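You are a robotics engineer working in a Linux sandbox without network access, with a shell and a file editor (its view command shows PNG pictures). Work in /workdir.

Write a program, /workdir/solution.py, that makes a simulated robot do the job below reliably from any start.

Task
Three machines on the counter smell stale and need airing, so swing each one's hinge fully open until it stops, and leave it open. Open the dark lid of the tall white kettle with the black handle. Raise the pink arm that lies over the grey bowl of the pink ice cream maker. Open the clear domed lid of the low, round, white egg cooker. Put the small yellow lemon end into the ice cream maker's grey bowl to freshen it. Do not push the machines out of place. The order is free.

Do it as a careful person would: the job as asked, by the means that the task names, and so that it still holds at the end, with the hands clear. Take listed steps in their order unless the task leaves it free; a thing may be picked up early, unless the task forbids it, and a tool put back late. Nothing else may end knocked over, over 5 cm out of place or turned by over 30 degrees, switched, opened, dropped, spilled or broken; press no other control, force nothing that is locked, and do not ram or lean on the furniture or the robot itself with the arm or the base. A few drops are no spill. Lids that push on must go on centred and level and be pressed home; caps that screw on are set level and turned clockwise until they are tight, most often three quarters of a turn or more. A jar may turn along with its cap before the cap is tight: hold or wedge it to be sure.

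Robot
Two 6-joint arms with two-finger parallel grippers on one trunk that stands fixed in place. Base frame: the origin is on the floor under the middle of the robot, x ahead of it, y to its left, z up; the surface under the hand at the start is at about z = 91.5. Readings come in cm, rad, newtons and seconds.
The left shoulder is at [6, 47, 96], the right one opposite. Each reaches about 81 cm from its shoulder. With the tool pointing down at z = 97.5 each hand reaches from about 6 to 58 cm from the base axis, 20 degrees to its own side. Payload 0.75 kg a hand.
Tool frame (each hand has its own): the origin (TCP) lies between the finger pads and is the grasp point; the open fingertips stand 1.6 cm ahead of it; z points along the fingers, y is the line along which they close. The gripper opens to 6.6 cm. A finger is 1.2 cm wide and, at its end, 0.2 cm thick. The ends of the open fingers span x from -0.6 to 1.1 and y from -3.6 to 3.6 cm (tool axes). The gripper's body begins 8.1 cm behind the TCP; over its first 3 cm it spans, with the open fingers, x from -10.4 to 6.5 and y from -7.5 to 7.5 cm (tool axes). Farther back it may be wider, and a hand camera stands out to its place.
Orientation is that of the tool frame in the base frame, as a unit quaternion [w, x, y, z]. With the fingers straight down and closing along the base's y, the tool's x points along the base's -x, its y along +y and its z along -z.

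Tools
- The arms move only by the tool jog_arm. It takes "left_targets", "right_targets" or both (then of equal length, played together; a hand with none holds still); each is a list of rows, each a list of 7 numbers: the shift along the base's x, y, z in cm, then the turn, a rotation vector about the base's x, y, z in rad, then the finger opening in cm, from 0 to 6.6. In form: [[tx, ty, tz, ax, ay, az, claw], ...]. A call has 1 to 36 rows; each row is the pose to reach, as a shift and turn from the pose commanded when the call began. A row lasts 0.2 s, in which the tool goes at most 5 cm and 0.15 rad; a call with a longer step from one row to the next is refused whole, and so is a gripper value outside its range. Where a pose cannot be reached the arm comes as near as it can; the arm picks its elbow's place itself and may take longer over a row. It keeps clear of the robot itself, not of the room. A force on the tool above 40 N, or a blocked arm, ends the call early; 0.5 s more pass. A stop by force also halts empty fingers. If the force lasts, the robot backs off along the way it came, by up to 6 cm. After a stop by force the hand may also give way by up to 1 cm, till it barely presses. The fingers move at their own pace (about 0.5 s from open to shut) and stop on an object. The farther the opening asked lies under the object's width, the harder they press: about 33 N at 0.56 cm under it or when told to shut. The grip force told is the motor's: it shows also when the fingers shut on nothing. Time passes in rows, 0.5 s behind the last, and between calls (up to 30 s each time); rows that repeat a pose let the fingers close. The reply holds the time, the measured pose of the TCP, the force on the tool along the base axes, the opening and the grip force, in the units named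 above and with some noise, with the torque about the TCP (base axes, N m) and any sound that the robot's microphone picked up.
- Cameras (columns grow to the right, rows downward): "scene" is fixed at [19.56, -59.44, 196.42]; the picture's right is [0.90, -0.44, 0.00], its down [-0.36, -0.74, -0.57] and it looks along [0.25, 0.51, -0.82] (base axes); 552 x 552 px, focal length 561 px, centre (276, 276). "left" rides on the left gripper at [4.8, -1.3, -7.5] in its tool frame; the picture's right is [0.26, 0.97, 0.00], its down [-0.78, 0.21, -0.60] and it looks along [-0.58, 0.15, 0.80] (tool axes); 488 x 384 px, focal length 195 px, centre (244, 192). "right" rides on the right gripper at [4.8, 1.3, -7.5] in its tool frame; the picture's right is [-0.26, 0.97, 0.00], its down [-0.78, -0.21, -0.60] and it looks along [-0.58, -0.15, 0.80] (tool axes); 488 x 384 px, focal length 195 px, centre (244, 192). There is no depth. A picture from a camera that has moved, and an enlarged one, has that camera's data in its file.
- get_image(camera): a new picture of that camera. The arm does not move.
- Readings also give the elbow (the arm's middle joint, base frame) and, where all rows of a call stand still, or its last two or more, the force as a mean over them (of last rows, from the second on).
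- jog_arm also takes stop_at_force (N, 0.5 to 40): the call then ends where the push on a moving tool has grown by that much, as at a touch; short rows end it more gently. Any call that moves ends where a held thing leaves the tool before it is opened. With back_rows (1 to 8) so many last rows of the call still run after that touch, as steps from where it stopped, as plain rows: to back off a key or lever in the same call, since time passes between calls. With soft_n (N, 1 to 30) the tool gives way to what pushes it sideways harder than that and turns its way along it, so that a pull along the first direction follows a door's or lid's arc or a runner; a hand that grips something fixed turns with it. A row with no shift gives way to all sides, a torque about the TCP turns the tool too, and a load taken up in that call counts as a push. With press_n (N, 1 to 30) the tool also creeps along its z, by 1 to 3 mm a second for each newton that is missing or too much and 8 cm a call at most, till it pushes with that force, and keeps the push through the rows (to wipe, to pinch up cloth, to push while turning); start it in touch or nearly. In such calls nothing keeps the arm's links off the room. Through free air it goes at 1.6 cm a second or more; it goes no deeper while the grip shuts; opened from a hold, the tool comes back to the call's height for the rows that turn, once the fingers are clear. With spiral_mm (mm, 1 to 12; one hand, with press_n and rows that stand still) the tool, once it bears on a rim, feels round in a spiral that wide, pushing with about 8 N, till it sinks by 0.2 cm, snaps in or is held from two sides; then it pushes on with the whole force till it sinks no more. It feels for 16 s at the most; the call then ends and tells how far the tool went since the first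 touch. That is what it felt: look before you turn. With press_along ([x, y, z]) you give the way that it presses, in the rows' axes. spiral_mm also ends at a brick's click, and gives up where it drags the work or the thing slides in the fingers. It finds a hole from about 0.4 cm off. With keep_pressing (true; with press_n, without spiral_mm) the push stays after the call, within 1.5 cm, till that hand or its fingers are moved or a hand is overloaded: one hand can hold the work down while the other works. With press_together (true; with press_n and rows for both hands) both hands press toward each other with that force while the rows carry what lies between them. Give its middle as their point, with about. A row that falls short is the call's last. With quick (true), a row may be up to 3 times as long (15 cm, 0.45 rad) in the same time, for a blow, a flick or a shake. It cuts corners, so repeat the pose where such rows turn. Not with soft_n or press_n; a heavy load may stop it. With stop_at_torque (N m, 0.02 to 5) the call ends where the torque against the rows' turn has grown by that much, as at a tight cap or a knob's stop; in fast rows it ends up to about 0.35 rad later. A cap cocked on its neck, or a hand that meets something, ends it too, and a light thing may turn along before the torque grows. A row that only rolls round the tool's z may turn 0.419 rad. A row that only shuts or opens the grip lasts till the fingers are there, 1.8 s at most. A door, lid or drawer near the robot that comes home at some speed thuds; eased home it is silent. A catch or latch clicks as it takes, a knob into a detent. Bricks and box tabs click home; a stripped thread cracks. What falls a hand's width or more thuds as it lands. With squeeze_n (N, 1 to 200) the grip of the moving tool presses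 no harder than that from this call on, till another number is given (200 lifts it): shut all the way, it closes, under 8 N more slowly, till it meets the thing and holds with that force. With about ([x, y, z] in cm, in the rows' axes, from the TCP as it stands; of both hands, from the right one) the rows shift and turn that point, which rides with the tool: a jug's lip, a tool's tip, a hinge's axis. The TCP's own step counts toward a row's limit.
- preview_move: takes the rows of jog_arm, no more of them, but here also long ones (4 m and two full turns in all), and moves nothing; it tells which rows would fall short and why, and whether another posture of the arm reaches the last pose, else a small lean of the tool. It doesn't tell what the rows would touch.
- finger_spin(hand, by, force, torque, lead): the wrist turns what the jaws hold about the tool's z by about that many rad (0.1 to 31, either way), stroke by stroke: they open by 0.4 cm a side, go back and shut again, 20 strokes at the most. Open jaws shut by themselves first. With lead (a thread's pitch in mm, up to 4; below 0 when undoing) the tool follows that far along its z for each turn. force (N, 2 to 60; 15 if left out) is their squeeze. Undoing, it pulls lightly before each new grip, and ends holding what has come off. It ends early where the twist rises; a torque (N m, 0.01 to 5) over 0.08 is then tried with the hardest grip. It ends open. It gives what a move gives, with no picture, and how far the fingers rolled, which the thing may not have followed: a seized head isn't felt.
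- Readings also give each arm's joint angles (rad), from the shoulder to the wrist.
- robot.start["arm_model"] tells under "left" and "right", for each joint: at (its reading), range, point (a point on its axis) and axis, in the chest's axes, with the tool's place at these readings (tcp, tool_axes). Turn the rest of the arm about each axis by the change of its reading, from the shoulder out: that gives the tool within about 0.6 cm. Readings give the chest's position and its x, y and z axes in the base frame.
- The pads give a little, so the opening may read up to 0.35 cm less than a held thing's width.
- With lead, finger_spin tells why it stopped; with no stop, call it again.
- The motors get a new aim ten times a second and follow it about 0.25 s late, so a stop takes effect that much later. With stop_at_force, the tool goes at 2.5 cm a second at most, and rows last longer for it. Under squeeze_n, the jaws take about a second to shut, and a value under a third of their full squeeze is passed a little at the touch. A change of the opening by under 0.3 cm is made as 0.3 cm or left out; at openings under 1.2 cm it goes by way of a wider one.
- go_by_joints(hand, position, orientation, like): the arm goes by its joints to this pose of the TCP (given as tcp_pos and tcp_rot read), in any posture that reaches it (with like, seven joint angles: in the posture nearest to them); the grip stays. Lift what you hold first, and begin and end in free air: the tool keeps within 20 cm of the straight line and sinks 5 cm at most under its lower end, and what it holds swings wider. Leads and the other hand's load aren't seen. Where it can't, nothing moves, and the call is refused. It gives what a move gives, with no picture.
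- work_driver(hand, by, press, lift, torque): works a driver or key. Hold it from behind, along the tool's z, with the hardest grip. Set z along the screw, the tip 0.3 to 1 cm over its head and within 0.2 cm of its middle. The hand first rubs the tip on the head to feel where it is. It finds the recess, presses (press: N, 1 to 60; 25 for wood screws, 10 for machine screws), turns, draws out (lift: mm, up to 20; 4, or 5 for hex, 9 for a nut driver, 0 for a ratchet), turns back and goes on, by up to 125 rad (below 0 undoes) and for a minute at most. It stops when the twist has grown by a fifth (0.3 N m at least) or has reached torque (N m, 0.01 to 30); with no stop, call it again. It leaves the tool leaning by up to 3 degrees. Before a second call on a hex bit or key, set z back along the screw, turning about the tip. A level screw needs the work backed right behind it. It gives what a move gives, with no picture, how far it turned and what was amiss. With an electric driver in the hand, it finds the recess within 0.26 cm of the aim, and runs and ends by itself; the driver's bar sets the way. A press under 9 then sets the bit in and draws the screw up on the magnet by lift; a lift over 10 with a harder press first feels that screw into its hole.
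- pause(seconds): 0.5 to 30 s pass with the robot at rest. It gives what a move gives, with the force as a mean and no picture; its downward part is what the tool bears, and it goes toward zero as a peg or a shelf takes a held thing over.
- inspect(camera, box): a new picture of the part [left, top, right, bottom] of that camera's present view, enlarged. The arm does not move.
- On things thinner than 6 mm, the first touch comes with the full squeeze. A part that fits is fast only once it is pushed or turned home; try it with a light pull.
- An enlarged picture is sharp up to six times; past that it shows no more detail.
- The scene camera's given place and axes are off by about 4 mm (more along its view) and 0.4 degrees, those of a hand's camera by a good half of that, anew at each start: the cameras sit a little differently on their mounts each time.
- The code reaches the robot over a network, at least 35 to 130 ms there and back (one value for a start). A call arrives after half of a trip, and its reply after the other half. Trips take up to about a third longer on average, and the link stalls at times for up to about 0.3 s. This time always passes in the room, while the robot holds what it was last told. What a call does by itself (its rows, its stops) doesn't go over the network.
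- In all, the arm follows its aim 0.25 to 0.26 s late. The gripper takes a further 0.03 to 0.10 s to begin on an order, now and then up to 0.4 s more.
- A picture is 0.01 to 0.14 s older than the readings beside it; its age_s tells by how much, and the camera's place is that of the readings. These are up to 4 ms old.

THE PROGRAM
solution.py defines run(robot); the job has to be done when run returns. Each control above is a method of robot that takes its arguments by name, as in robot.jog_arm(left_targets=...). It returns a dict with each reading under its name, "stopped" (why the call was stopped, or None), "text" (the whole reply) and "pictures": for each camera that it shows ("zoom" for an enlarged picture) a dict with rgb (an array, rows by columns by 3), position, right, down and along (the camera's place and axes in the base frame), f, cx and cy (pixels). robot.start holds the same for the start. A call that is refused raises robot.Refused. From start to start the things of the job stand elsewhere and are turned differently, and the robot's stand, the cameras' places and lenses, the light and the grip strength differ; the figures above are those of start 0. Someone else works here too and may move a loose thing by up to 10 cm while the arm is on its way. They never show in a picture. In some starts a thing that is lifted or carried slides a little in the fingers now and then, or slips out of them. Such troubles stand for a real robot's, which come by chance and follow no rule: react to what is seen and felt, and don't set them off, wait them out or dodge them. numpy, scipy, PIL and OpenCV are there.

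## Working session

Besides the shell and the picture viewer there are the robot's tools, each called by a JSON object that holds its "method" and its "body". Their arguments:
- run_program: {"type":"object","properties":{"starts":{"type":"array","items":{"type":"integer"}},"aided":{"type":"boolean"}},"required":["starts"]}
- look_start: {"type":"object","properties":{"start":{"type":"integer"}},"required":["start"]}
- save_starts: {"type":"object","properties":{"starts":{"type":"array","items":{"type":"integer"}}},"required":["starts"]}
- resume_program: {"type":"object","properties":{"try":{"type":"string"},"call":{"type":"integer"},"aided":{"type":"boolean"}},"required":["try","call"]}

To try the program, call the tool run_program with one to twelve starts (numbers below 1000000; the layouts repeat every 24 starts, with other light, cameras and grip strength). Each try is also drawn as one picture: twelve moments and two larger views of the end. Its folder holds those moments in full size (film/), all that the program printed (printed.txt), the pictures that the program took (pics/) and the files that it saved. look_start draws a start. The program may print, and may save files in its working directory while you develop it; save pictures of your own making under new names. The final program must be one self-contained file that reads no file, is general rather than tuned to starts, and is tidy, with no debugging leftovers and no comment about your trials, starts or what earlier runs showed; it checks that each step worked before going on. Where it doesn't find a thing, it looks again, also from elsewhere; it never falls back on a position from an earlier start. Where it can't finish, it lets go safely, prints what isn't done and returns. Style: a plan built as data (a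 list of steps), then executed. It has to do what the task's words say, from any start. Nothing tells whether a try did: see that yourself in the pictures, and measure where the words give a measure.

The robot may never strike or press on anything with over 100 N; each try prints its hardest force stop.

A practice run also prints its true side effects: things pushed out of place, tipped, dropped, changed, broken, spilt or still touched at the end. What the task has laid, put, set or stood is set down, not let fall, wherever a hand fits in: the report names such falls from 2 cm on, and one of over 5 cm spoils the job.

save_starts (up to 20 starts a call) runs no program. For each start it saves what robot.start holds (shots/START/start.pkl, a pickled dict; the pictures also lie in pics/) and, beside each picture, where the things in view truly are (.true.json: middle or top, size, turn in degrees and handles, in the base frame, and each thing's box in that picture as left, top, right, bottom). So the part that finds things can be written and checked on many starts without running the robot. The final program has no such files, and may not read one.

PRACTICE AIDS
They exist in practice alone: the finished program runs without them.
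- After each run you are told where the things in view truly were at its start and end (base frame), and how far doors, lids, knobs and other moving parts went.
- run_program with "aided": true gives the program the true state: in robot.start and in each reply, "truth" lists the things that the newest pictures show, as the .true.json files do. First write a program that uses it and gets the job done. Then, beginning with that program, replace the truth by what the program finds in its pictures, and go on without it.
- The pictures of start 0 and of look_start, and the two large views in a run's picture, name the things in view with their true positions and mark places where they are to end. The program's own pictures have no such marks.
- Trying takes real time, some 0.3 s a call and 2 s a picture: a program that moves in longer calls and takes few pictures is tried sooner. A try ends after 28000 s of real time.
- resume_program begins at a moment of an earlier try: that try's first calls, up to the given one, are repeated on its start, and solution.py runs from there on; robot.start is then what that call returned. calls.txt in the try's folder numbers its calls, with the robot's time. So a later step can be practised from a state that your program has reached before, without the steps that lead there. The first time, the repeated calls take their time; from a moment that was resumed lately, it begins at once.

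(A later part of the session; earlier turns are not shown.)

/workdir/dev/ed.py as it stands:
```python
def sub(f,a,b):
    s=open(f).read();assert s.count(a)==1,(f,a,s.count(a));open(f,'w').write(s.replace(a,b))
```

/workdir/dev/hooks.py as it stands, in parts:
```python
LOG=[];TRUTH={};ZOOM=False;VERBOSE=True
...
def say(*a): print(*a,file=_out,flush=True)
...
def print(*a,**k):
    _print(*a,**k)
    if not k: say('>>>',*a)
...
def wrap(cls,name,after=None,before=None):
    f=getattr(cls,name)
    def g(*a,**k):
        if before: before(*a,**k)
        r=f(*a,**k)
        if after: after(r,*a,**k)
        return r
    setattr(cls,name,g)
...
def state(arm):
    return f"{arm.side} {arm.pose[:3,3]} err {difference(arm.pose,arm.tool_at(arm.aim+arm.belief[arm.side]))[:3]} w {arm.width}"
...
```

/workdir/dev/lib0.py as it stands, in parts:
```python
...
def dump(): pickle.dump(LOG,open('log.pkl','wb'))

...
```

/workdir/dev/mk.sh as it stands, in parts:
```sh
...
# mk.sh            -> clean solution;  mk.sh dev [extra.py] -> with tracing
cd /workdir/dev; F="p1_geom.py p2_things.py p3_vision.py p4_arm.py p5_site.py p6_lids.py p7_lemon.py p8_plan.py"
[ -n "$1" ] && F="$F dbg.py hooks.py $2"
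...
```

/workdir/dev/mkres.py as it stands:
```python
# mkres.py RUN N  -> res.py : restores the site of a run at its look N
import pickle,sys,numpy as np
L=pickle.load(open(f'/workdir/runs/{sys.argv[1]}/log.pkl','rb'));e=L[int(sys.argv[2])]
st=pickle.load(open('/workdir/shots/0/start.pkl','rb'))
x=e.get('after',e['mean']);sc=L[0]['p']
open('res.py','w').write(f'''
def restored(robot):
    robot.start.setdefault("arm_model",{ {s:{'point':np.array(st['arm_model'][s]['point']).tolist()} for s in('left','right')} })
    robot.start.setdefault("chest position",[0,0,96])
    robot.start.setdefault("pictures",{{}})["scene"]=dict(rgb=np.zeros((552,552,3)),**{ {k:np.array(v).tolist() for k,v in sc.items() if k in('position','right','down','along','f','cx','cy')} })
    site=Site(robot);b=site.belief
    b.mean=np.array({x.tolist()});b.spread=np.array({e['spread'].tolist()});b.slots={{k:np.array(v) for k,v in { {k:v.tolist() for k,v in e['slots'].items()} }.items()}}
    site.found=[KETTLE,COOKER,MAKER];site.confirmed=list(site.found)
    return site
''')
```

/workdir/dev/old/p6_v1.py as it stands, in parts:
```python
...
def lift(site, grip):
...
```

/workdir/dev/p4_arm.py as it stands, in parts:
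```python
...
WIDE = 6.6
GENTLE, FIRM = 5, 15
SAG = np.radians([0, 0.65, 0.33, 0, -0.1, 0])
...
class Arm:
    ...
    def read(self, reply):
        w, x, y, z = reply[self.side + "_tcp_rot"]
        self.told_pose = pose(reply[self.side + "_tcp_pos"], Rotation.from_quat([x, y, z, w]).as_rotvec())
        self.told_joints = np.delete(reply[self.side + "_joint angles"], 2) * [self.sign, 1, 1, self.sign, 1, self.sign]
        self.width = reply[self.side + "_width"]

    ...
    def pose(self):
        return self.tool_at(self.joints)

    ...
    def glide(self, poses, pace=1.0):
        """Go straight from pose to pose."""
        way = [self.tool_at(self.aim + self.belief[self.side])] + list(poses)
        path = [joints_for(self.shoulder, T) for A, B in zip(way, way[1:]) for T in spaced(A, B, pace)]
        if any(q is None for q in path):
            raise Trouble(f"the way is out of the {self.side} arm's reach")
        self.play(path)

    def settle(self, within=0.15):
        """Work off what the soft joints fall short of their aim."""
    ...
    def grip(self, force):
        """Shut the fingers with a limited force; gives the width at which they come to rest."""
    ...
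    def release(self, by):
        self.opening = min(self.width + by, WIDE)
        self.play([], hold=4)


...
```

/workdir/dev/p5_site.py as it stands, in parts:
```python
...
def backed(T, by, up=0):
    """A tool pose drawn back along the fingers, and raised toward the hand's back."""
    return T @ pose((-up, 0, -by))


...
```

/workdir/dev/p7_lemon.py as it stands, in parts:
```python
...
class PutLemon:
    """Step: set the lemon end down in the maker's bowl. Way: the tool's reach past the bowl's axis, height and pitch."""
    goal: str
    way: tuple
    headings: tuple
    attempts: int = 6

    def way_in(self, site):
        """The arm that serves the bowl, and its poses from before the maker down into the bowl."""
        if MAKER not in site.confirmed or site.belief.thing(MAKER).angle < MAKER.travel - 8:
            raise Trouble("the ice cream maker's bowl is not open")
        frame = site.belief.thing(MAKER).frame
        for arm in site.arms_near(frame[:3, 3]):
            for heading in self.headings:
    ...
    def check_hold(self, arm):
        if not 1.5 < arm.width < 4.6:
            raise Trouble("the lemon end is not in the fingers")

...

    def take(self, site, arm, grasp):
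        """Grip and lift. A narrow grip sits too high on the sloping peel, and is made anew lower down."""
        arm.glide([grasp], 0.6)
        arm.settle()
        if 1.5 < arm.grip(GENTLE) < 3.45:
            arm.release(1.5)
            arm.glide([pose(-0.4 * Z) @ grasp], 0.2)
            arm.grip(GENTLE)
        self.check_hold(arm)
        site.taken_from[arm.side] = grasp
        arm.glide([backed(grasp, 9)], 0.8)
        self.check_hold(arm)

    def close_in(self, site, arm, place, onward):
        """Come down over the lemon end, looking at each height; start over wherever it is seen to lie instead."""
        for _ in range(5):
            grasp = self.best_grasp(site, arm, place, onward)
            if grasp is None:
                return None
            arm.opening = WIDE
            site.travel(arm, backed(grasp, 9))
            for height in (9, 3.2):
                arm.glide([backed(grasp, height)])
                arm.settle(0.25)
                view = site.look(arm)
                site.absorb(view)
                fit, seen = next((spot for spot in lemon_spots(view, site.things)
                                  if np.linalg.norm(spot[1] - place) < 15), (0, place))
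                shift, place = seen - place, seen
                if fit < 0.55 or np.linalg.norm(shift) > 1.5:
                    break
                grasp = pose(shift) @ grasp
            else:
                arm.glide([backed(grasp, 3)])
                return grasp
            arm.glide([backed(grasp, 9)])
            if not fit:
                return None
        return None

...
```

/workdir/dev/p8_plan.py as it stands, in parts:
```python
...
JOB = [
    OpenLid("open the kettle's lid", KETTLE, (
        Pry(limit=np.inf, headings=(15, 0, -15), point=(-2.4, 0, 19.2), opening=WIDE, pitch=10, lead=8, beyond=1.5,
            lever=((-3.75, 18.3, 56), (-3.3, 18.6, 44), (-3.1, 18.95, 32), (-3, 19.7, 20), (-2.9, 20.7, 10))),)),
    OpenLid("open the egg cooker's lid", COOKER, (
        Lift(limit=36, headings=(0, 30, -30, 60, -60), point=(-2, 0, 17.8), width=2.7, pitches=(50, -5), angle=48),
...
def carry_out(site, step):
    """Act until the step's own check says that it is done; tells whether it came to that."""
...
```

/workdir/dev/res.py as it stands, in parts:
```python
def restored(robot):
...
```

{"method": "run_program", "body": {"starts": [9,10,11,12,13,14,15,16], "aided": true}}

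```text
start 9: the program ran to its end; ended at 293 s after 110 calls; force stops 0; side effects: none; picture: runs/018_start9/film.png
truly, at the start (base frame, cm): kettle lid middle [42.3, 12.2, 111.4], turned to -0.0 degrees (shut 0.0, open 82.0); ice cream maker arm middle [57.5, -38.0, 112.1], turned to -0.0 degrees (shut 0.0, open 95.0); egg cooker lid middle [41.9, -11.0, 104.7], turned to -0.0 degrees (shut 0.0, open 100.0); lemon end middle [33.6, -27.6, 92.6], turned -29.0 degrees; freezer bowl middle [52.1, -38.0, 103.0], turned -90.0 degrees; brown egg middle [32.0, -52.1, 94.1], turned 57.0 degrees; brown egg middle [38.4, -52.1, 94.1], turned 57.0 degrees; brown egg middle [32.0, -57.3, 94.1], turned 57.0 degrees; carrot end middle [36.0, 37.5, 93.5], turned 90.0 degrees; ice cream maker switch middle [43.6, -43.2, 94.9], turned to -0.0 degrees (shut 0.0, open 18.0); brown egg middle [38.4, -57.3, 94.1], turned 57.0 degrees; egg tray middle [35.5, -57.0, 92.6], turned 90.0 degrees; scrap dish middle [36.0, 35.5, 93.3], turned 90.0 degrees; brown egg middle [32.0, -62.5, 94.1], turned 57.0 degrees; brown egg middle [38.4, -62.5, 94.1], turned 57.0 degrees; ice cream dasher middle [54.0, -38.0, 103.5], turned to 0.0 degrees (shut 0.0, open 360.0)
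truly, at the end (base frame, cm): kettle lid middle [42.3, 7.1, 117.1], turned to 81.9 degrees (shut 0.0, open 82.0); ice cream maker arm middle [66.3, -38.0, 118.9], turned to 95.0 degrees (shut 0.0, open 95.0); egg cooker lid middle [57.7, -11.1, 107.1], turned to 100.0 degrees (shut 0.0, open 100.0); lemon end middle [56.4, -38.9, 100.0], turned -49.0 degrees; freezer bowl middle [52.1, -38.0, 103.0], turned -90.0 degrees; brown egg middle [32.0, -52.1, 94.1], turned 57.0 degrees; brown egg middle [32.0, -57.3, 94.1], turned 57.0 degrees; brown egg middle [38.4, -52.1, 94.1], turned 57.0 degrees; carrot end middle [36.0, 37.5, 93.5], turned 90.0 degrees; brown egg middle [32.0, -62.5, 94.1], turned 57.0 degrees; egg tray middle [35.5, -57.0, 92.6], turned 90.0 degrees; brown egg middle [38.4, -57.3, 94.1], turned 57.0 degrees; scrap dish middle [36.0, 35.5, 93.3], turned 90.0 degrees; ice cream maker switch middle [43.6, -43.2, 94.9], turned to -0.0 degrees (shut 0.0, open 18.0); brown egg middle [38.4, -62.5, 94.1], turned 57.0 degrees; dishwasher tablet middle [50.5, 36.2, 92.9], turned 110.0 degrees
truly, parts that move: kettle lid turns from 0 (shut) to 82 (open) degrees: -0 at the start, -0 to 82 on the way, 81.9 at the end; ice cream maker arm turns from 0 (shut) to 95 (open) degrees: -0 at the start, -0 to 95 on the way, 95 at the end; egg cooker lid turns from 0 (shut) to 100 (open) degrees: -0 at the start, -0 to 100 on the way, 100 at the end; ice cream maker switch turns from 0 (shut) to 18 (open) degrees: -0 at the start, -0 to -0 on the way, -0 at the end; ice cream dasher turns from 0 (shut) to 360 (open) degrees: 0 at the start, 0 to 0 on the way, -0 at the end; popcorn popper hood turns from 0 (shut) to 95 (open) degrees: -0 at the start, -0 to -0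 on the way, -0 at the end; popcorn popper switch turns from 0 (shut) to 18 (open) degrees: -0 at the start, -0 to -0 on the way, -0 at the end; kettle switch turns from 0 (shut) to 14 (open) degrees: -0 at the start, -0 to -0 on the way, 0 at the end
Done: find the machines
Done: open the kettle's lid
Done: open the egg cooker's lid
Done: raise the ice cream maker's arm
Done: put the lemon end into the ice cream maker's bowl
Done: draw the hands back

start 10: the program ran to its end; ended at 259 s after 107 calls; force stops 0; side effects: none; picture: runs/018_start10/film.png
truly, at the start (base frame, cm): kettle lid middle [42.3, 12.2, 111.4], turned to -0.0 degrees (shut 0.0, open 82.0); ice cream maker arm middle [57.5, -38.0, 112.1], turned to -0.0 degrees (shut 0.0, open 95.0); egg cooker lid middle [41.9, -11.0, 104.7], turned to -0.0 degrees (shut 0.0, open 100.0); lemon end middle [39.5, -37.4, 92.6], turned 131.0 degrees; freezer bowl middle [52.1, -38.0, 103.0], turned -90.0 degrees; brown egg middle [32.0, -52.1, 94.1], turned 57.0 degrees; brown egg middle [38.4, -52.1, 94.1], turned 57.0 degrees; brown egg middle [32.0, -57.3, 94.1], turned 57.0 degrees; carrot end middle [36.0, 37.5, 93.5], turned 90.0 degrees; ice cream maker switch middle [43.6, -43.2, 94.9], turned to -0.0 degrees (shut 0.0, open 18.0); brown egg middle [38.4, -57.3, 94.1], turned 57.0 degrees; egg tray middle [35.5, -57.0, 92.6], turned 90.0 degrees; scrap dish middle [36.0, 35.5, 93.3], turned 90.0 degrees; brown egg middle [32.0, -62.5, 94.1], turned 57.0 degrees; brown egg middle [38.4, -62.5, 94.1], turned 57.0 degrees; ice cream dasher middle [54.0, -38.0, 103.5], turned to 0.0 degrees (shut 0.0, open 360.0)
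truly, at the end (base frame, cm): kettle lid middle [42.3, 7.1, 117.1], turned to 81.9 degrees (shut 0.0, open 82.0); ice cream maker arm middle [66.3, -38.0, 118.9], turned to 95.0 degrees (shut 0.0, open 95.0); egg cooker lid middle [57.6, -10.9, 107.1], turned to 100.0 degrees (shut 0.0, open 100.0); lemon end middle [56.7, -39.0, 100.0], turned 125.0 degrees; freezer bowl middle [52.1, -38.0, 103.0], turned -90.0 degrees; brown egg middle [32.0, -52.1, 94.1], turned 57.0 degrees; brown egg middle [32.0, -57.3, 94.1], turned 57.0 degrees; brown egg middle [38.4, -52.1, 94.1], turned 57.0 degrees; carrot end middle [36.0, 37.5, 93.5], turned 90.0 degrees; brown egg middle [32.0, -62.5, 94.1], turned 57.0 degrees; egg tray middle [35.5, -57.0, 92.6], turned 90.0 degrees; brown egg middle [38.4, -57.3, 94.1], turned 57.0 degrees; scrap dish middle [36.0, 35.5, 93.3], turned 90.0 degrees; ice cream maker switch middle [43.6, -43.2, 94.9], turned to -0.0 degrees (shut 0.0, open 18.0); brown egg middle [38.4, -62.5, 94.1], turned 57.0 degrees; dishwasher tablet middle [50.5, 36.2, 92.9], turned 110.0 degrees
truly, parts that move: kettle lid turns from 0 (shut) to 82 (open) degrees: -0 at the start, -0 to 82 on the way, 81.9 at the end; ice cream maker arm turns from 0 (shut) to 95 (open) degrees: -0 at the start, -0 to 95 on the way, 95 at the end; egg cooker lid turns from 0 (shut) to 100 (open) degrees: -0 at the start, -0 to 100 on the way, 100 at the end; ice cream maker switch turns from 0 (shut) to 18 (open) degrees: -0 at the start, -0 to -0 on the way, -0 at the end; ice cream dasher turns from 0 (shut) to 360 (open) degrees: 0 at the start, 0 to 0 on the way, 0 at the end; popcorn popper hood turns from 0 (shut) to 95 (open) degrees: -0 at the start, -0 to -0 on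 the way, -0 at the end; popcorn popper switch turns from 0 (shut) to 18 (open) degrees: -0 at the start, -0 to -0 on the way, -0 at the end; kettle switch turns from 0 (shut) to 14 (open) degrees: -0 at the start, -0 to -0 on the way, 0 at the end
Done: find the machines
Done: open the kettle's lid
Done: open the egg cooker's lid
Done: raise the ice cream maker's arm
Done: put the lemon end into the ice cream maker's bowl
Done: draw the hands back

start 11: the program ran to its end; ended at 264 s after 111 calls; force stops 0; side effects: none; picture: runs/018_start11/film.png
truly, at the start (base frame, cm): kettle lid middle [42.3, 12.2, 111.4], turned to -0.0 degrees (shut 0.0, open 82.0); ice cream maker arm middle [57.5, -38.0, 112.1], turned to -0.0 degrees (shut 0.0, open 95.0); egg cooker lid middle [41.9, -11.0, 104.7], turned to -0.0 degrees (shut 0.0, open 100.0); lemon end middle [34.1, -27.7, 92.6], turned -52.0 degrees; freezer bowl middle [52.1, -38.0, 103.0], turned -90.0 degrees; brown egg middle [32.0, -52.1, 94.1], turned 57.0 degrees; brown egg middle [38.4, -52.1, 94.1], turned 57.0 degrees; brown egg middle [32.0, -57.3, 94.1], turned 57.0 degrees; carrot end middle [36.0, 37.5, 93.5], turned 90.0 degrees; ice cream maker switch middle [43.6, -43.2, 94.9], turned to -0.0 degrees (shut 0.0, open 18.0); brown egg middle [38.4, -57.3, 94.1], turned 57.0 degrees; egg tray middle [35.5, -57.0, 92.6], turned 90.0 degrees; scrap dish middle [36.0, 35.5, 93.3], turned 90.0 degrees; brown egg middle [32.0, -62.5, 94.1], turned 57.0 degrees; brown egg middle [38.4, -62.5, 94.1], turned 57.0 degrees; ice cream dasher middle [54.0, -38.0, 103.5], turned to 0.0 degrees (shut 0.0, open 360.0)
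truly, at the end (base frame, cm): kettle lid middle [42.4, 6.9, 117.1], turned to 81.9 degrees (shut 0.0, open 82.0); ice cream maker arm middle [66.3, -38.0, 118.9], turned to 95.0 degrees (shut 0.0, open 95.0); egg cooker lid middle [57.6, -11.1, 107.1], turned to 100.0 degrees (shut 0.0, open 100.0); lemon end middle [56.6, -39.0, 100.0], turned -56.0 degrees; freezer bowl middle [52.1, -38.0, 103.0], turned -90.0 degrees; brown egg middle [32.0, -52.1, 94.1], turned 57.0 degrees; brown egg middle [32.0, -57.3, 94.1], turned 57.0 degrees; brown egg middle [38.4, -52.1, 94.1], turned 57.0 degrees; carrot end middle [36.0, 37.5, 93.5], turned 90.0 degrees; brown egg middle [32.0, -62.5, 94.1], turned 57.0 degrees; egg tray middle [35.5, -57.0, 92.6], turned 90.0 degrees; scrap dish middle [36.0, 35.5, 93.3], turned 90.0 degrees; brown egg middle [38.4, -57.3, 94.1], turned 57.0 degrees; ice cream maker switch middle [43.6, -43.2, 94.9], turned to -0.0 degrees (shut 0.0, open 18.0); brown egg middle [38.4, -62.5, 94.1], turned 57.0 degrees; dishwasher tablet middle [50.5, 36.2, 92.9], turned 110.0 degrees
truly, parts that move: kettle lid turns from 0 (shut) to 82 (open) degrees: -0 at the start, -0 to 82 on the way, 81.9 at the end; ice cream maker arm turns from 0 (shut) to 95 (open) degrees: -0 at the start, -0 to 95 on the way, 95 at the end; egg cooker lid turns from 0 (shut) to 100 (open) degrees: -0 at the start, -0 to 100 on the way, 100 at the end; ice cream maker switch turns from 0 (shut) to 18 (open) degrees: -0 at the start, -0 to -0 on the way, -0 at the end; ice cream dasher turns from 0 (shut) to 360 (open) degrees: 0 at the start, 0 to 0 on the way, -0 at the end; popcorn popper hood turns from 0 (shut) to 95 (open) degrees: -0 at the start, -0 to -0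 on the way, -0 at the end; popcorn popper switch turns from 0 (shut) to 18 (open) degrees: -0 at the start, -0 to -0 on the way, -0 at the end; kettle switch turns from 0 (shut) to 14 (open) degrees: -0 at the start, -0 to -0 on the way, 0 at the end
Done: find the machines
Done: open the kettle's lid
Done: open the egg cooker's lid
Done: raise the ice cream maker's arm
Done: put the lemon end into the ice cream maker's bowl
Done: draw the hands back

start 12: the program ran to its end; ended at 313 s after 133 calls; force stops 0; side effects: none; picture: runs/018_start12/film.png
truly, at the start (base frame, cm): kettle lid middle [42.3, 12.2, 111.4], turned to -0.0 degrees (shut 0.0, open 82.0); ice cream maker arm middle [57.5, -38.0, 112.1], turned to -0.0 degrees (shut 0.0, open 95.0); egg cooker lid middle [41.9, -11.0, 104.7], turned to -0.0 degrees (shut 0.0, open 100.0); lemon end middle [35.8, -28.8, 92.6], turned -145.0 degrees; freezer bowl middle [52.1, -38.0, 103.0], turned -90.0 degrees; brown egg middle [32.0, -52.1, 94.1], turned 57.0 degrees; brown egg middle [38.4, -52.1, 94.1], turned 57.0 degrees; brown egg middle [32.0, -57.3, 94.1], turned 57.0 degrees; carrot end middle [36.0, 37.5, 93.5], turned 90.0 degrees; ice cream maker switch middle [43.6, -43.2, 94.9], turned to -0.0 degrees (shut 0.0, open 18.0); brown egg middle [38.4, -57.3, 94.1], turned 57.0 degrees; egg tray middle [35.5, -57.0, 92.6], turned 90.0 degrees; scrap dish middle [36.0, 35.5, 93.3], turned 90.0 degrees; brown egg middle [32.0, -62.5, 94.1], turned 57.0 degrees; brown egg middle [38.4, -62.5, 94.1], turned 57.0 degrees; ice cream dasher middle [54.0, -38.0, 103.5], turned to 0.0 degrees (shut 0.0, open 360.0)
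truly, at the end (base frame, cm): kettle lid middle [42.4, 7.0, 117.1], turned to 81.9 degrees (shut 0.0, open 82.0); ice cream maker arm middle [66.3, -38.0, 118.9], turned to 95.0 degrees (shut 0.0, open 95.0); egg cooker lid middle [57.6, -10.9, 107.1], turned to 100.0 degrees (shut 0.0, open 100.0); lemon end middle [56.1, -38.8, 100.0], turned -135.0 degrees; freezer bowl middle [52.1, -38.0, 103.0], turned -90.0 degrees; brown egg middle [32.0, -52.1, 94.1], turned 57.0 degrees; brown egg middle [32.0, -57.3, 94.1], turned 57.0 degrees; brown egg middle [38.4, -52.1, 94.1], turned 57.0 degrees; carrot end middle [36.0, 37.5, 93.5], turned 90.0 degrees; brown egg middle [32.0, -62.5, 94.1], turned 57.0 degrees; egg tray middle [35.5, -57.0, 92.6], turned 90.0 degrees; brown egg middle [38.4, -57.3, 94.1], turned 57.0 degrees; scrap dish middle [36.0, 35.5, 93.3], turned 90.0 degrees; ice cream maker switch middle [43.6, -43.2, 94.9], turned to -0.0 degrees (shut 0.0, open 18.0); brown egg middle [38.4, -62.5, 94.1], turned 57.0 degrees; dishwasher tablet middle [50.5, 36.2, 92.9], turned 110.0 degrees
truly, parts that move: kettle lid turns from 0 (shut) to 82 (open) degrees: -0 at the start, -0 to 82 on the way, 81.9 at the end; ice cream maker arm turns from 0 (shut) to 95 (open) degrees: -0 at the start, -0 to 95 on the way, 95 at the end; egg cooker lid turns from 0 (shut) to 100 (open) degrees: -0 at the start, -0 to 100 on the way, 100 at the end; ice cream maker switch turns from 0 (shut) to 18 (open) degrees: -0 at the start, -0 to -0 on the way, -0 at the end; ice cream dasher turns from 0 (shut) to 360 (open) degrees: 0 at the start, 0 to 0 on the way, -0 at the end; popcorn popper hood turns from 0 (shut) to 95 (open) degrees: -0 at the start, -0 to -0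 on the way, -0 at the end; popcorn popper switch turns from 0 (shut) to 18 (open) degrees: -0 at the start, -0 to -0 on the way, -0 at the end; kettle switch turns from 0 (shut) to 14 (open) degrees: -0 at the start, -0 to -0 on the way, 0 at the end
Done: find the machines
Done: open the kettle's lid
Done: open the egg cooker's lid
Done: raise the ice cream maker's arm
Done: put the lemon end into the ice cream maker's bowl
Done: draw the hands back

start 13: the program ran to its end; ended at 259 s after 103 calls; force stops 0; side effects: none; picture: runs/018_start13/film.png
truly, at the start (base frame, cm): kettle lid middle [42.3, 12.2, 111.4], turned to -0.0 degrees (shut 0.0, open 82.0); ice cream maker arm middle [57.5, -38.0, 112.1], turned to -0.0 degrees (shut 0.0, open 95.0); egg cooker lid middle [41.9, -11.0, 104.7], turned to -0.0 degrees (shut 0.0, open 100.0); lemon end middle [38.3, -26.5, 92.6], turned 75.0 degrees; freezer bowl middle [52.1, -38.0, 103.0], turned -90.0 degrees; brown egg middle [32.0, -52.1, 94.1], turned 57.0 degrees; brown egg middle [38.4, -52.1, 94.1], turned 57.0 degrees; brown egg middle [32.0, -57.3, 94.1], turned 57.0 degrees; carrot end middle [36.0, 37.5, 93.5], turned 90.0 degrees; ice cream maker switch middle [43.6, -43.2, 94.9], turned to -0.0 degrees (shut 0.0, open 18.0); brown egg middle [38.4, -57.3, 94.1], turned 57.0 degrees; egg tray middle [35.5, -57.0, 92.6], turned 90.0 degrees; brown egg middle [32.0, -62.5, 94.1], turned 57.0 degrees; scrap dish middle [36.0, 35.5, 93.3], turned 90.0 degrees; brown egg middle [38.4, -62.5, 94.1], turned 57.0 degrees; ice cream dasher middle [54.0, -38.0, 103.5], turned to 0.0 degrees (shut 0.0, open 360.0)
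truly, at the end (base frame, cm): kettle lid middle [42.4, 7.0, 117.1], turned to 81.9 degrees (shut 0.0, open 82.0); ice cream maker arm middle [66.3, -38.0, 118.9], turned to 95.0 degrees (shut 0.0, open 95.0); egg cooker lid middle [57.8, -10.9, 107.1], turned to 100.0 degrees (shut 0.0, open 100.0); lemon end middle [56.2, -38.9, 100.0], turned 69.0 degrees; freezer bowl middle [52.1, -38.0, 103.0], turned -90.0 degrees; brown egg middle [32.0, -52.1, 94.1], turned 57.0 degrees; brown egg middle [32.0, -57.3, 94.1], turned 57.0 degrees; brown egg middle [38.4, -52.1, 94.1], turned 57.0 degrees; carrot end middle [36.0, 37.5, 93.5], turned 90.0 degrees; brown egg middle [32.0, -62.5, 94.1], turned 57.0 degrees; egg tray middle [35.5, -57.0, 92.6], turned 90.0 degrees; brown egg middle [38.4, -57.3, 94.1], turned 57.0 degrees; ice cream maker switch middle [43.6, -43.2, 94.9], turned to -0.0 degrees (shut 0.0, open 18.0); scrap dish middle [36.0, 35.5, 93.3], turned 90.0 degrees; brown egg middle [38.4, -62.5, 94.1], turned 57.0 degrees; ice cream dasher middle [58.0, -38.0, 123.2], turned to 0.0 degrees (shut 0.0, open 360.0)
truly, parts that move: kettle lid turns from 0 (shut) to 82 (open) degrees: -0 at the start, -0 to 82 on the way, 81.9 at the end; ice cream maker arm turns from 0 (shut) to 95 (open) degrees: -0 at the start, -0 to 95 on the way, 95 at the end; egg cooker lid turns from 0 (shut) to 100 (open) degrees: -0 at the start, -0 to 100 on the way, 100 at the end; ice cream maker switch turns from 0 (shut) to 18 (open) degrees: -0 at the start, -0 to -0 on the way, -0 at the end; ice cream dasher turns from 0 (shut) to 360 (open) degrees: 0 at the start, 0 to 0 on the way, 0 at the end; popcorn popper hood turns from 0 (shut) to 95 (open) degrees: -0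 at the start, -0 to -0 on the way, -0 at the end; popcorn popper switch turns from 0 (shut) to 18 (open) degrees: -0 at the start, -0 to -0 on the way, -0 at the end; kettle switch turns from 0 (shut) to 14 (open) degrees: -0 at the start, -0 to -0 on the way, 0 at the end
Done: find the machines
Done: open the kettle's lid
Done: open the egg cooker's lid
Done: raise the ice cream maker's arm
Done: put the lemon end into the ice cream maker's bowl
Done: draw the hands back

start 14: the program ran to its end; ended at 401 s after 200 calls; force stops 0; side effects: none; picture: runs/018_start14/film.png
truly, at the start (base frame, cm): kettle lid middle [42.3, 12.2, 111.4], turned to -0.0 degrees (shut 0.0, open 82.0); ice cream maker arm middle [57.5, -38.0, 112.1], turned to -0.0 degrees (shut 0.0, open 95.0); egg cooker lid middle [41.9, -11.0, 104.7], turned to -0.0 degrees (shut 0.0, open 100.0); lemon end middle [32.9, -29.1, 92.6], turned 95.0 degrees; freezer bowl middle [52.1, -38.0, 103.0], turned -90.0 degrees; brown egg middle [32.0, -52.1, 94.1], turned 57.0 degrees; brown egg middle [38.4, -52.1, 94.1], turned 57.0 degrees; brown egg middle [32.0, -57.3, 94.1], turned 57.0 degrees; carrot end middle [36.0, 37.5, 93.5], turned 90.0 degrees; ice cream maker switch middle [43.6, -43.2, 94.9], turned to -0.0 degrees (shut 0.0, open 18.0); brown egg middle [38.4, -57.3, 94.1], turned 57.0 degrees; egg tray middle [35.5, -57.0, 92.6], turned 90.0 degrees; scrap dish middle [36.0, 35.5, 93.3], turned 90.0 degrees; brown egg middle [32.0, -62.5, 94.1], turned 57.0 degrees; brown egg middle [38.4, -62.5, 94.1], turned 57.0 degrees; ice cream dasher middle [54.0, -38.0, 103.5], turned to 0.0 degrees (shut 0.0, open 360.0)
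truly, at the end (base frame, cm): kettle lid middle [42.4, 6.9, 117.1], turned to 82.0 degrees (shut 0.0, open 82.0); ice cream maker arm middle [66.3, -38.0, 118.9], turned to 95.0 degrees (shut 0.0, open 95.0); egg cooker lid middle [57.8, -10.9, 107.1], turned to 100.0 degrees (shut 0.0, open 100.0); lemon end middle [57.3, -39.6, 100.0], turned -87.0 degrees; freezer bowl middle [52.1, -38.0, 103.0], turned -90.0 degrees; brown egg middle [32.0, -52.1, 94.1], turned 57.0 degrees; brown egg middle [32.0, -57.3, 94.1], turned 57.0 degrees; brown egg middle [38.4, -52.1, 94.1], turned 57.0 degrees; carrot end middle [36.0, 37.5, 93.5], turned 90.0 degrees; brown egg middle [32.0, -62.5, 94.1], turned 57.0 degrees; egg tray middle [35.5, -57.0, 92.6], turned 90.0 degrees; brown egg middle [38.4, -57.3, 94.1], turned 57.0 degrees; scrap dish middle [36.0, 35.5, 93.3], turned 90.0 degrees; ice cream maker switch middle [43.6, -43.2, 94.9], turned to -0.0 degrees (shut 0.0, open 18.0); brown egg middle [38.4, -62.5, 94.1], turned 57.0 degrees; dishwasher tablet middle [50.5, 36.2, 92.9], turned 110.0 degrees
truly, parts that move: kettle lid turns from 0 (shut) to 82 (open) degrees: -0 at the start, -0 to 82 on the way, 82 at the end; ice cream maker arm turns from 0 (shut) to 95 (open) degrees: -0 at the start, -0 to 95 on the way, 95 at the end; egg cooker lid turns from 0 (shut) to 100 (open) degrees: -0 at the start, -0 to 100 on the way, 100 at the end; ice cream maker switch turns from 0 (shut) to 18 (open) degrees: -0 at the start, -0 to -0 on the way, -0 at the end; ice cream dasher turns from 0 (shut) to 360 (open) degrees: 0 at the start, 0 to 0 on the way, 0 at the end; popcorn popper hood turns from 0 (shut) to 95 (open) degrees: -0 at the start, -0 to -0 on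 the way, -0 at the end; popcorn popper switch turns from 0 (shut) to 18 (open) degrees: -0 at the start, -0 to -0 on the way, -0 at the end; kettle switch turns from 0 (shut) to 14 (open) degrees: -0 at the start, -0 to -0 on the way, 0 at the end
Trying to put the lemon end into the ice cream maker's bowl: the right arm was stopped: stopped in row 11 (right hand): the held thing left the tool; the commanded pose is now the measured one
Trying to put the lemon end into the ice cream maker's bowl: the right arm was stopped: stopped in row 6 (right hand): the held thing left the tool; the commanded pose is now the measured one
Trying to put the lemon end into the ice cream maker's bowl: the right arm was stopped: stopped in row 11 (right hand): the held thing left the tool; the commanded pose is now the measured one
Trying to put the lemon end into the ice cream maker's bowl: the lemon end is not in the fingers
Done: find the machines
Done: open the kettle's lid
Done: open the egg cooker's lid
Done: raise the ice cream maker's arm
Done: put the lemon end into the ice cream maker's bowl
Done: draw the hands back

start 15: the program ran to its end; ended at 295 s after 121 calls; force stops 0; side effects: none; picture: runs/018_start15/film.png
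truly, at the start (base frame, cm): kettle lid middle [42.3, 12.2, 111.4], turned to -0.0 degrees (shut 0.0, open 82.0); ice cream maker arm middle [57.5, -38.0, 112.1], turned to -0.0 degrees (shut 0.0, open 95.0); egg cooker lid middle [41.9, -11.0, 104.7], turned to -0.0 degrees (shut 0.0, open 100.0); lemon end middle [30.8, -25.2, 92.6], turned -20.0 degrees; freezer bowl middle [52.1, -38.0, 103.0], turned -90.0 degrees; brown egg middle [32.0, -52.1, 94.1], turned 57.0 degrees; brown egg middle [38.4, -52.1, 94.1], turned 57.0 degrees; brown egg middle [32.0, -57.3, 94.1], turned 57.0 degrees; carrot end middle [36.0, 37.5, 93.5], turned 90.0 degrees; ice cream maker switch middle [43.6, -43.2, 94.9], turned to -0.0 degrees (shut 0.0, open 18.0); brown egg middle [38.4, -57.3, 94.1], turned 57.0 degrees; egg tray middle [35.5, -57.0, 92.6], turned 90.0 degrees; brown egg middle [32.0, -62.5, 94.1], turned 57.0 degrees; scrap dish middle [36.0, 35.5, 93.3], turned 90.0 degrees; brown egg middle [38.4, -62.5, 94.1], turned 57.0 degrees; ice cream dasher middle [54.0, -38.0, 103.5], turned to 0.0 degrees (shut 0.0, open 360.0)
truly, at the end (base frame, cm): kettle lid middle [42.3, 7.1, 117.1], turned to 81.8 degrees (shut 0.0, open 82.0); ice cream maker arm middle [66.3, -38.0, 118.9], turned to 95.0 degrees (shut 0.0, open 95.0); egg cooker lid middle [58.0, -10.5, 107.1], turned to 100.0 degrees (shut 0.0, open 100.0); lemon end middle [56.4, -38.8, 100.0], turned 21.0 degrees; freezer bowl middle [52.1, -38.0, 103.0], turned -90.0 degrees; brown egg middle [32.0, -52.1, 94.1], turned 57.0 degrees; brown egg middle [32.0, -57.3, 94.1], turned 57.0 degrees; carrot end middle [36.0, 37.5, 93.5], turned 90.0 degrees; brown egg middle [38.4, -52.1, 94.1], turned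 57.0 degrees; scrap dish middle [36.0, 35.5, 93.3], turned 90.0 degrees; brown egg middle [32.0, -62.5, 94.1], turned 57.0 degrees; egg tray middle [35.5, -57.0, 92.6], turned 90.0 degrees; brown egg middle [38.4, -57.3, 94.1], turned 57.0 degrees; ice cream maker switch middle [43.6, -43.2, 94.9], turned to -0.0 degrees (shut 0.0, open 18.0); brown egg middle [38.4, -62.5, 94.1], turned 57.0 degrees; dishwasher tablet middle [50.5, 36.2, 92.9], turned 110.0 degrees
truly, parts that move: kettle lid turns from 0 (shut) to 82 (open) degrees: -0 at the start, -0 to 82 on the way, 81.8 at the end; ice cream maker arm turns from 0 (shut) to 95 (open) degrees: -0 at the start, -0 to 95 on the way, 95 at the end; egg cooker lid turns from 0 (shut) to 100 (open) degrees: -0 at the start, -0 to 100 on the way, 100 at the end; ice cream maker switch turns from 0 (shut) to 18 (open) degrees: -0 at the start, -0 to -0 on the way, -0 at the end; ice cream dasher turns from 0 (shut) to 360 (open) degrees: 0 at the start, 0 to 0 on the way, -0 at the end; popcorn popper hood turns from 0 (shut) to 95 (open) degrees: -0 at the start, -0 to -0 on the way, -0 at the end; popcorn popper switch turns from 0 (shut) to 18 (open) degrees: -0 at the start, -0 to -0 on the way, -0 at the end; kettle switch turns from 0 (shut) to 14 (open) degrees: -0 at the start, -0 to -0 on the way, 0 at the end
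Trying to put the lemon end into the ice cream maker's bowl: the lemon end is not in the fingers
Done: find the machines
Done: open the kettle's lid
Done: open the egg cooker's lid
Done: raise the ice cream maker's arm
Done: put the lemon end into the ice cream maker's bowl
Done: draw the hands back

start 16: the program ran to its end; ended at 282 s after 120 calls; force stops 0; side effects: none; picture: runs/018_start16/film.png
truly, at the start (base frame, cm): kettle lid middle [42.3, 12.2, 111.4], turned to -0.0 degrees (shut 0.0, open 82.0); ice cream maker arm middle [57.5, -38.0, 112.1], turned to -0.0 degrees (shut 0.0, open 95.0); egg cooker lid middle [41.9, -11.0, 104.7], turned to -0.0 degrees (shut 0.0, open 100.0); lemon end middle [37.9, -38.0, 92.6], turned -127.0 degrees; freezer bowl middle [52.1, -38.0, 103.0], turned -90.0 degrees; brown egg middle [32.0, -52.1, 94.1], turned 57.0 degrees; brown egg middle [38.4, -52.1, 94.1], turned 57.0 degrees; brown egg middle [32.0, -57.3, 94.1], turned 57.0 degrees; carrot end middle [36.0, 37.5, 93.5], turned 90.0 degrees; ice cream maker switch middle [43.6, -43.2, 94.9], turned to -0.0 degrees (shut 0.0, open 18.0); brown egg middle [38.4, -57.3, 94.1], turned 57.0 degrees; egg tray middle [35.5, -57.0, 92.6], turned 90.0 degrees; scrap dish middle [36.0, 35.5, 93.3], turned 90.0 degrees; brown egg middle [32.0, -62.5, 94.1], turned 57.0 degrees; brown egg middle [38.4, -62.5, 94.1], turned 57.0 degrees; ice cream dasher middle [54.0, -38.0, 103.5], turned to 0.0 degrees (shut 0.0, open 360.0)
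truly, at the end (base frame, cm): kettle lid middle [42.4, 7.0, 117.1], turned to 81.8 degrees (shut 0.0, open 82.0); ice cream maker arm middle [66.3, -38.0, 118.9], turned to 95.0 degrees (shut 0.0, open 95.0); egg cooker lid middle [57.7, -11.3, 107.1], turned to 100.0 degrees (shut 0.0, open 100.0); lemon end middle [56.5, -39.0, 100.0], turned -131.0 degrees; freezer bowl middle [52.1, -38.0, 103.0], turned -90.0 degrees; brown egg middle [32.0, -52.1, 94.1], turned 57.0 degrees; brown egg middle [32.0, -57.3, 94.1], turned 57.0 degrees; carrot end middle [36.0, 37.5, 93.5], turned 90.0 degrees; brown egg middle [38.4, -52.1, 94.1], turned 57.0 degrees; brown egg middle [32.0, -62.5, 94.1], turned 57.0 degrees; scrap dish middle [36.0, 35.5, 93.3], turned 90.0 degrees; egg tray middle [35.5, -57.0, 92.6], turned 90.0 degrees; brown egg middle [38.4, -57.3, 94.1], turned 57.0 degrees; ice cream maker switch middle [43.6, -43.2, 94.9], turned to -0.0 degrees (shut 0.0, open 18.0); brown egg middle [38.4, -62.5, 94.1], turned 57.0 degrees; dishwasher tablet middle [50.5, 36.2, 92.9], turned 110.0 degrees
truly, parts that move: kettle lid turns from 0 (shut) to 82 (open) degrees: -0 at the start, -0 to 82 on the way, 81.8 at the end; ice cream maker arm turns from 0 (shut) to 95 (open) degrees: -0 at the start, -0 to 95 on the way, 95 at the end; egg cooker lid turns from 0 (shut) to 100 (open) degrees: -0 at the start, -0 to 100 on the way, 100 at the end; ice cream maker switch turns from 0 (shut) to 18 (open) degrees: -0 at the start, -0 to -0 on the way, -0 at the end; ice cream dasher turns from 0 (shut) to 360 (open) degrees: 0 at the start, 0 to 0 on the way, 0 at the end; popcorn popper hood turns from 0 (shut) to 95 (open) degrees: -0 at the start, -0 to -0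 on the way, -0 at the end; popcorn popper switch turns from 0 (shut) to 18 (open) degrees: -0 at the start, -0 to -0 on the way, -0 at the end; kettle switch turns from 0 (shut) to 14 (open) degrees: -0 at the start, -0 to -0 on the way, 0 at the end
Done: find the machines
Done: open the kettle's lid
Done: open the egg cooker's lid
Done: raise the ice cream maker's arm
Done: put the lemon end into the ice cream maker's bowl
Done: draw the hands back
```

```bash
cd /workdir; for s in 14 15 12; do echo == $s; sed -n '/in bowl/,$p' runs/018_start$s/trace.txt | grep -vE '>>> Done|look [0-9]+ (right|left) |in bowl|settled right \[[ 0-9.-]+ (10[0-9]|9[5-9])\.' | cut -c1-130 | sed 's/array//g;s/  */ /g'; done; for s in 9 10 11 13 16; do grep -h -B1 -E 'grip right.* 9[23]\.' runs/018_start$s/trace.txt | sed 's/  */ /g'; grep -h 'release right.* 10[23]\.' runs/018_start$s/trace.txt| sed 's/  */ /g'; done
```

```text
== 14
 spots 15 [(0.9, [32.22, -29.6])] [32.9, -29.1, 92.6]
 grasp (([ 34., -3., 119., 0., 64., -146.]), ([-0., -0., -1.]), 'room 5.0')
 spots 16 [(0.95, [32.34, -29.66])] [32.9, -29.1, 92.6]
 spots 17 [(0.98, [32.33, -29.65])] [32.9, -29.1, 92.6]
 settled right [ 32.13 -29.73 93.28] err [-0.1 -0.09 0.06] w 6.59
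 grip right [ 32.03 -29.65 93.34] err [-0.2 -0. 0.12] w 3.71 4.2
 ! ['stopped in row 11 (right hand): the held thing left the tool; the commanded pose is now the measured one']
>>> Trying to put the lemon end into the ice cream maker's bowl: the right arm was stopped: stopped in row 11 (right hand): the he
 grip right [ 32.02 -29.52 101.15] err [ 0.02 -0.03 0. ] w 0.0 0.0
 spots 19 [(0.89, [32.26, -29.36])] [32.9, -28.9, 92.6]
 grasp (([ 34., -3., 119., 0., 64., -146.]), ([-0., -0., -1.]), 'room 5.0')
 spots 20 [(0.95, [32.34, -29.38])] [32.9, -28.9, 92.6]
 spots 21 [] [39.2, -32.9, 92.6]
 spots 22 [(0.58, [38.05, -33.34])] [39.2, -32.9, 92.6]
 grasp (([ 27., -5., 122., -8., 51., -148.]), ([ 0.24, 0. , -0.97]), 'room 2.5')
 spots 23 [(0.96, [38.52, -33.47])] [39.2, -32.9, 92.6]
 spots 24 [(0.96, [38.55, -33.57])] [39.2, -32.9, 92.6]
 settled right [ 37.96 -33.64 93.29] err [-0.1 -0.07 -0. ] w 6.59
 grip right [ 38.1 -33.69 93.32] err [ 0.03 -0.12 0.03] w 3.59 3.2
 ! ['stopped in row 6 (right hand): the held thing left the tool; the commanded pose is now the measured one']
>>> Trying to put the lemon end into the ice cream maker's bowl: the right arm was stopped: stopped in row 6 (right hand): the hel
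 grip right [ 37.16 -33.54 97.48] err [0. 0. 0.] w 0.0 10.4
 spots 26 [(0.92, [38.38, -33.64])] [39.0, -33.1, 92.6]
 grasp (([ 24., -5., 123., -3., 49., -170.]), ([ 0.23, 0.06, -0.97]), 'room 2.9')
 spots 27 [(0.96, [38.37, -33.65])] [39.0, -33.1, 92.6]
 spots 28 [(0.96, [38.42, -33.78])] [39.0, -33.1, 92.6]
 settled right [ 37.98 -33.86 93.34] err [0.02 0.04 0.05] w 6.55
 grip right [ 38.19 -33.86 93.38] err [0.24 0.04 0.09] w 3.55 3.8
 ! ['heard: thud', 'stopped in row 11 (right hand): the held thing left the tool; the commanded pose is now the measured one']
>>> Trying to put the lemon end into the ice cream maker's bowl: the right arm was stopped: stopped in row 11 (right hand): the he
 grip right [ 38.07 -34.3 117.61] err [0. 0. 0.] w 0.0 13.1
 spots 30 [(0.82, [38.96, -29.21])] [39.9, -29.4, 92.6]
 grasp (([ 28., 7., 106., 0., 67., -137.]), ([-0., 0., -1.]), 'room 2.5')
 spots 31 [(0.81, [38.58, -29.39])] [39.9, -29.4, 92.6]
 spots 32 [(0.8, [38.56, -29.26])] [39.9, -29.4, 92.6]
 settled right [ 38.4 -29.32 93.21] err [-0.06 -0.09 -0.01] w 6.55
 grip right [ 38.41 -29.02 93.1 ] err [-0.06 0.21 -0.12] w 4.6 3.2
>>> Trying to put the lemon end into the ice cream maker's bowl: the lemon end is not in the fingers
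 release right [ 38.41 -29.02 93.1 ] err [-0.06 0.21 -0.12] w 4.6
 spots 34 [(0.8, [38.91, -29.24])] [39.9, -29.4, 92.6]
 grasp (([ 28., 7., 106., 0., 67., -137.]), ([-0., 0., -1.]), 'room 2.5')
 spots 35 [(0.8, [38.55, -29.39])] [39.9, -29.4, 92.6]
 spots 36 [(0.8, [38.56, -29.3])] [39.9, -29.4, 92.6]
 settled right [ 38.5 -29.25 93.29] err [0.03 0.02 0.07] w 6.59
 grip right [ 38.53 -29.15 93.37] err [0.06 0.12 0.15] w 3.47 3.3
 release right [ 55.13 -39.34 102.59] err [-0.06 0.06 0.09] w 3.39
joints [-1.8 -0.5 0.3 1.9 -0.6 -1.9] [ 0.2 -0.1 0.4 -2.3 1.2 -0.4]
== 15
 spots 15 [(0.87, [31.08, -25.19])] [30.8, -25.2, 92.6]
 grasp (([ 41., 0., 115., 0., 65., -124.]), ([-0., 0., -1.]), 'room 2.8')
 spots 16 [(0.94, [31.07, -25.24])] [30.8, -25.2, 92.6]
 spots 17 [(0.96, [31.03, -25.25])] [30.8, -25.2, 92.6]
 settled right [ 30.91 -25.27 93.16] err [-0.03 -0.04 -0.06] w 6.55
 grip right [ 30.92 -25.26 93.21] err [-0.02 -0.04 -0.01] w 4.55 4.1
>>> Trying to put the lemon end into the ice cream maker's bowl: the lemon end is not in the fingers
 grip right [ 30.9 -25.14 102.19] err [-0.04 0.08 -0.03] w 0.0 16.4
 spots 19 [(0.88, [31.12, -25.26])] [30.8, -25.2, 92.6]
 grasp (([ 41., 0., 115., 0., 65., -79.]), ([-0., 0., -1.]), 'room 2.5')
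 spots 20 [(0.95, [31.05, -25.26])] [30.8, -25.2, 92.6]
 spots 21 [(0.97, [31.1, -25.22])] [30.8, -25.2, 92.6]
 settled right [ 31.07 -25.2 93.27] err [ 0.02 -0.07 0.05] w 6.6
 grip right [ 31.03 -25.18 93.14] err [-0.02 -0.05 -0.08] w 3.82 5.3
 release right [ 56.17 -38.44 102.62] err [-0.13 0.04 0.12] w 3.8
joints [-0.7 0.4 -0.8 2.5 0.9 -2.1] [ 2. -0.4 0.6 -4.4 -2. -5.1]
== 12
 spots 17 [(0.85, [35.29, -28.5])] [35.8, -28.8, 92.6]
 grasp (([ 32., 2., 112., -0., 65., -118.]), ([ 0., -0., -1.]), 'room 3.1')
 spots 18 [(0.94, [35.29, -28.63])] [35.8, -28.8, 92.6]
 spots 19 [(0.97, [35.32, -28.53])] [35.8, -28.8, 92.6]
 settled right [ 35.3 -28.51 93.15] err [ 0.07 -0.03 -0.07] w 6.6
 grip right [ 35.31 -28.46 93.09] err [ 0.08 0.02 -0.13] w 3.8 5.4
 release right [ 55.16 -38.43 102.77] err [-0.23 0.08 0.27] w 3.8
 settled left [ 41.56 14.58 122.82] err [-0.09 -0.02 0.04] w 6.6
 settled left [ 42.39 8.8 123.19] err [-0.04 -0.08 -0.2 ] w 6.6
joints [ 0.3 -1.6 1.5 -0.8 1. -2.7] [-0.5 -0.4 0.5 2.1 0.8 1.3]
 settled right [ 33.14 -27.4 93.31] err [-0.03 0.04 0.09] w 6.59
 grip right [ 33.13 -27.5 93.11] err [-0.04 -0.06 -0.11] w 3.78 4.8
 release right [ 55.54 -38.44 102.32] err [-0.08 -0.07 -0.18] w 3.8
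 settled right [ 37.98 -37.34 93.17] err [-0.06 -0.07 -0.1 ] w 6.59
 grip right [ 37.87 -37.34 93.02] err [-0.17 -0.07 -0.25] w 3.64 4.3
 release right [ 55.38 -39.02 102.46] err [ 0.11 -0.07 -0.04] w 3.64
 settled right [ 33.97 -27.57 93.13] err [ 0.04 -0.05 -0.09] w 6.59
 grip right [ 33.77 -27.52 93.15] err [-0.16 0. -0.07] w 3.84 3.4
 release right [ 55.86 -38.56 102.87] err [-0.05 0.02 0.37] w 3.84
 settled right [ 37.66 -27.18 93.35] err [-0.01 0.01 0.13] w 6.59
 grip right [ 37.61 -27.12 93.15] err [-0.06 0.07 -0.07] w 3.81 4.2
 release right [ 54.94 -39.76 102.8 ] err [-0.25 -0.07 0.3 ] w 3.81
 settled right [ 38.94 -44.34 93.3 ] err [-0.19 -0.06 0.03] w 6.6
 grip right [ 39.02 -44.17 93.45] err [-0.12 0.11 0.18] w 3.42 3.9
 release right [ 39.02 -44.17 93.45] err [-0.12 0.11 0.18] w 3.42
 grip right [ 39.11 -44.03 92.99] err [-0.03 0.25 0.13] w 3.69 3.7
 release right [ 55.37 -38.6 103.02] err [-0.1 0. 0.52] w 3.66
```

```bash
cd /workdir/dev && grep -E 'look .*kettle|settled left' ../runs/018_start12/trace.txt | sed 's/  */ /g'| cut -c1-130; grep -n get_image ../runs/018_start14/calls.txt | sed -n 14p; grep 'look 13' ../runs/018_start14/trace.txt | cut -c1-40; python3 - <<'EOF'
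exec(open('ed.py').read())
s=open('p7_lemon.py').read()
i=s.index('    def take(');j=s.index('    def close_in(')
s=s[:i]+'''    def take(self, site, arm, grasp):
        """Grip with the fingertips brushing the counter, for higher up the peel slopes too much; then lift."""
        arm.glide([grasp], 0.6)
        arm.settle()
        arm.glide([pose(-0.25 * Z) @ grasp], 0.1)
        width = arm.grip(SQUEEZE)
        if 1.5 < width < 3.5:
            arm.release(1.5)
            arm.glide([pose(-0.6 * Z) @ grasp], 0.1)
            arm.grip(SQUEEZE)
        site.taken_from[arm.side] = grasp
        arm.glide([backed(grasp, 0.6)], 0.1)
        self.check_hold(arm)
        arm.glide([backed(grasp, 9)], 0.8)
        self.check_hold(arm)

'''+s[j:]
s=s.replace('''        width = arm.grip(SQUEEZE)
        if 1.5 < width < 3.5:''','''        if 1.5 < arm.grip(SQUEEZE) < 3.5:''')
open('p7_lemon.py','w').write(s)
sub('p4_arm.py','GENTLE, FIRM = 5, 15','SQUEEZE, FIRM = 10, 15')
sub('p5_site.py','GENTLE','SQUEEZE')
sub('p7_lemon.py','attempts: int = 6','attempts: int = 12')
sub('p7_lemon.py','< 4.6:','< 4.3:')
EOF
python3 mkres.py 018_start14 13; cat > e9.py <<'EOF'
SQUEEZE=33
wrap(PutLemon,'check_hold',None,lambda s,arm:say('        hold',state(arm)))
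def run(robot):
    site=restored(robot);arm=site.arms[1];arm.parked=False;arm.opening=WIDE
    try: print(carry_out(site,JOB[-1]))
    finally: pickle.dump(LOG,open('log.pkl','wb'))
EOF
./mk.sh dev "res.py e9.py"
```

```text
 16 look 1 left ok 121 (next 110) kettle [0.71, 0.73] [ 42.55 12.16 270.19 -0.18] (-0.0, [42.2, 6.3, 111.4])
 22 look 2 left ok 164 kettle [0.65, 0.84] [ 41.68 11.99 270.21 -0.17] (-0.0, [42.2, 6.3, 111.4])
 settled left [ 42.9 15.82 114.98] err [ 0.18 0.15 -0.48] w 6.6
 settled left [ 42.43 8.46 123.32] err [-0.01 -0.04 -0.07] w 6.6
 51 look 3 left ok 118 (next 113) kettle [0.71, 0.54] [ 41.76 11.8 270.37 72.4 ] (81.8, [42.3, 6.1, 111.4])
 57 look 4 left ok 125 kettle [0.65, 0.53] [ 41.83 11.85 269.95 73.1 ] (81.8, [42.3, 6.1, 111.4])
 settled left [ 41.9 13.8 122.98] err [ 0.08 -0.02 0.02] w 6.6
 settled left [ 42.67 8.36 123.33] err [ 0.08 -0.01 -0.07] w 6.6
 74 look 5 left ok 119 (next 117) kettle [0.7, 0.66] [ 41.84 11.76 270.26 81.74] (81.9, [42.3, 6.1, 111.4])
 283 look 24 left ok 122 (next 122) kettle [0.68, 0.5] [ 41.65 12.37 270.12 71.72] (81.9, [42.3, 6.1, 111.4])
 289 look 25 left ok 101 kettle [0.53, 0.46] [ 41.66 12.36 270.08 70.89] (81.9, [42.3, 6.1, 111.4])
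 settled left [ 41.56 14.58 122.82] err [-0.09 -0.02 0.04] w 6.6
 settled left [ 42.39 8.8 123.19] err [-0.04 -0.08 -0.2 ] w 6.6
 308 look 26 left ok 123 (next 123) kettle [0.68, 0.69] [ 41.76 12.39 270.05 81.74] (81.9, [42.3, 6.1, 111.4])
74:74 180.4 s get_image
  180 look 13 right ok 174 (next 154) ic
```

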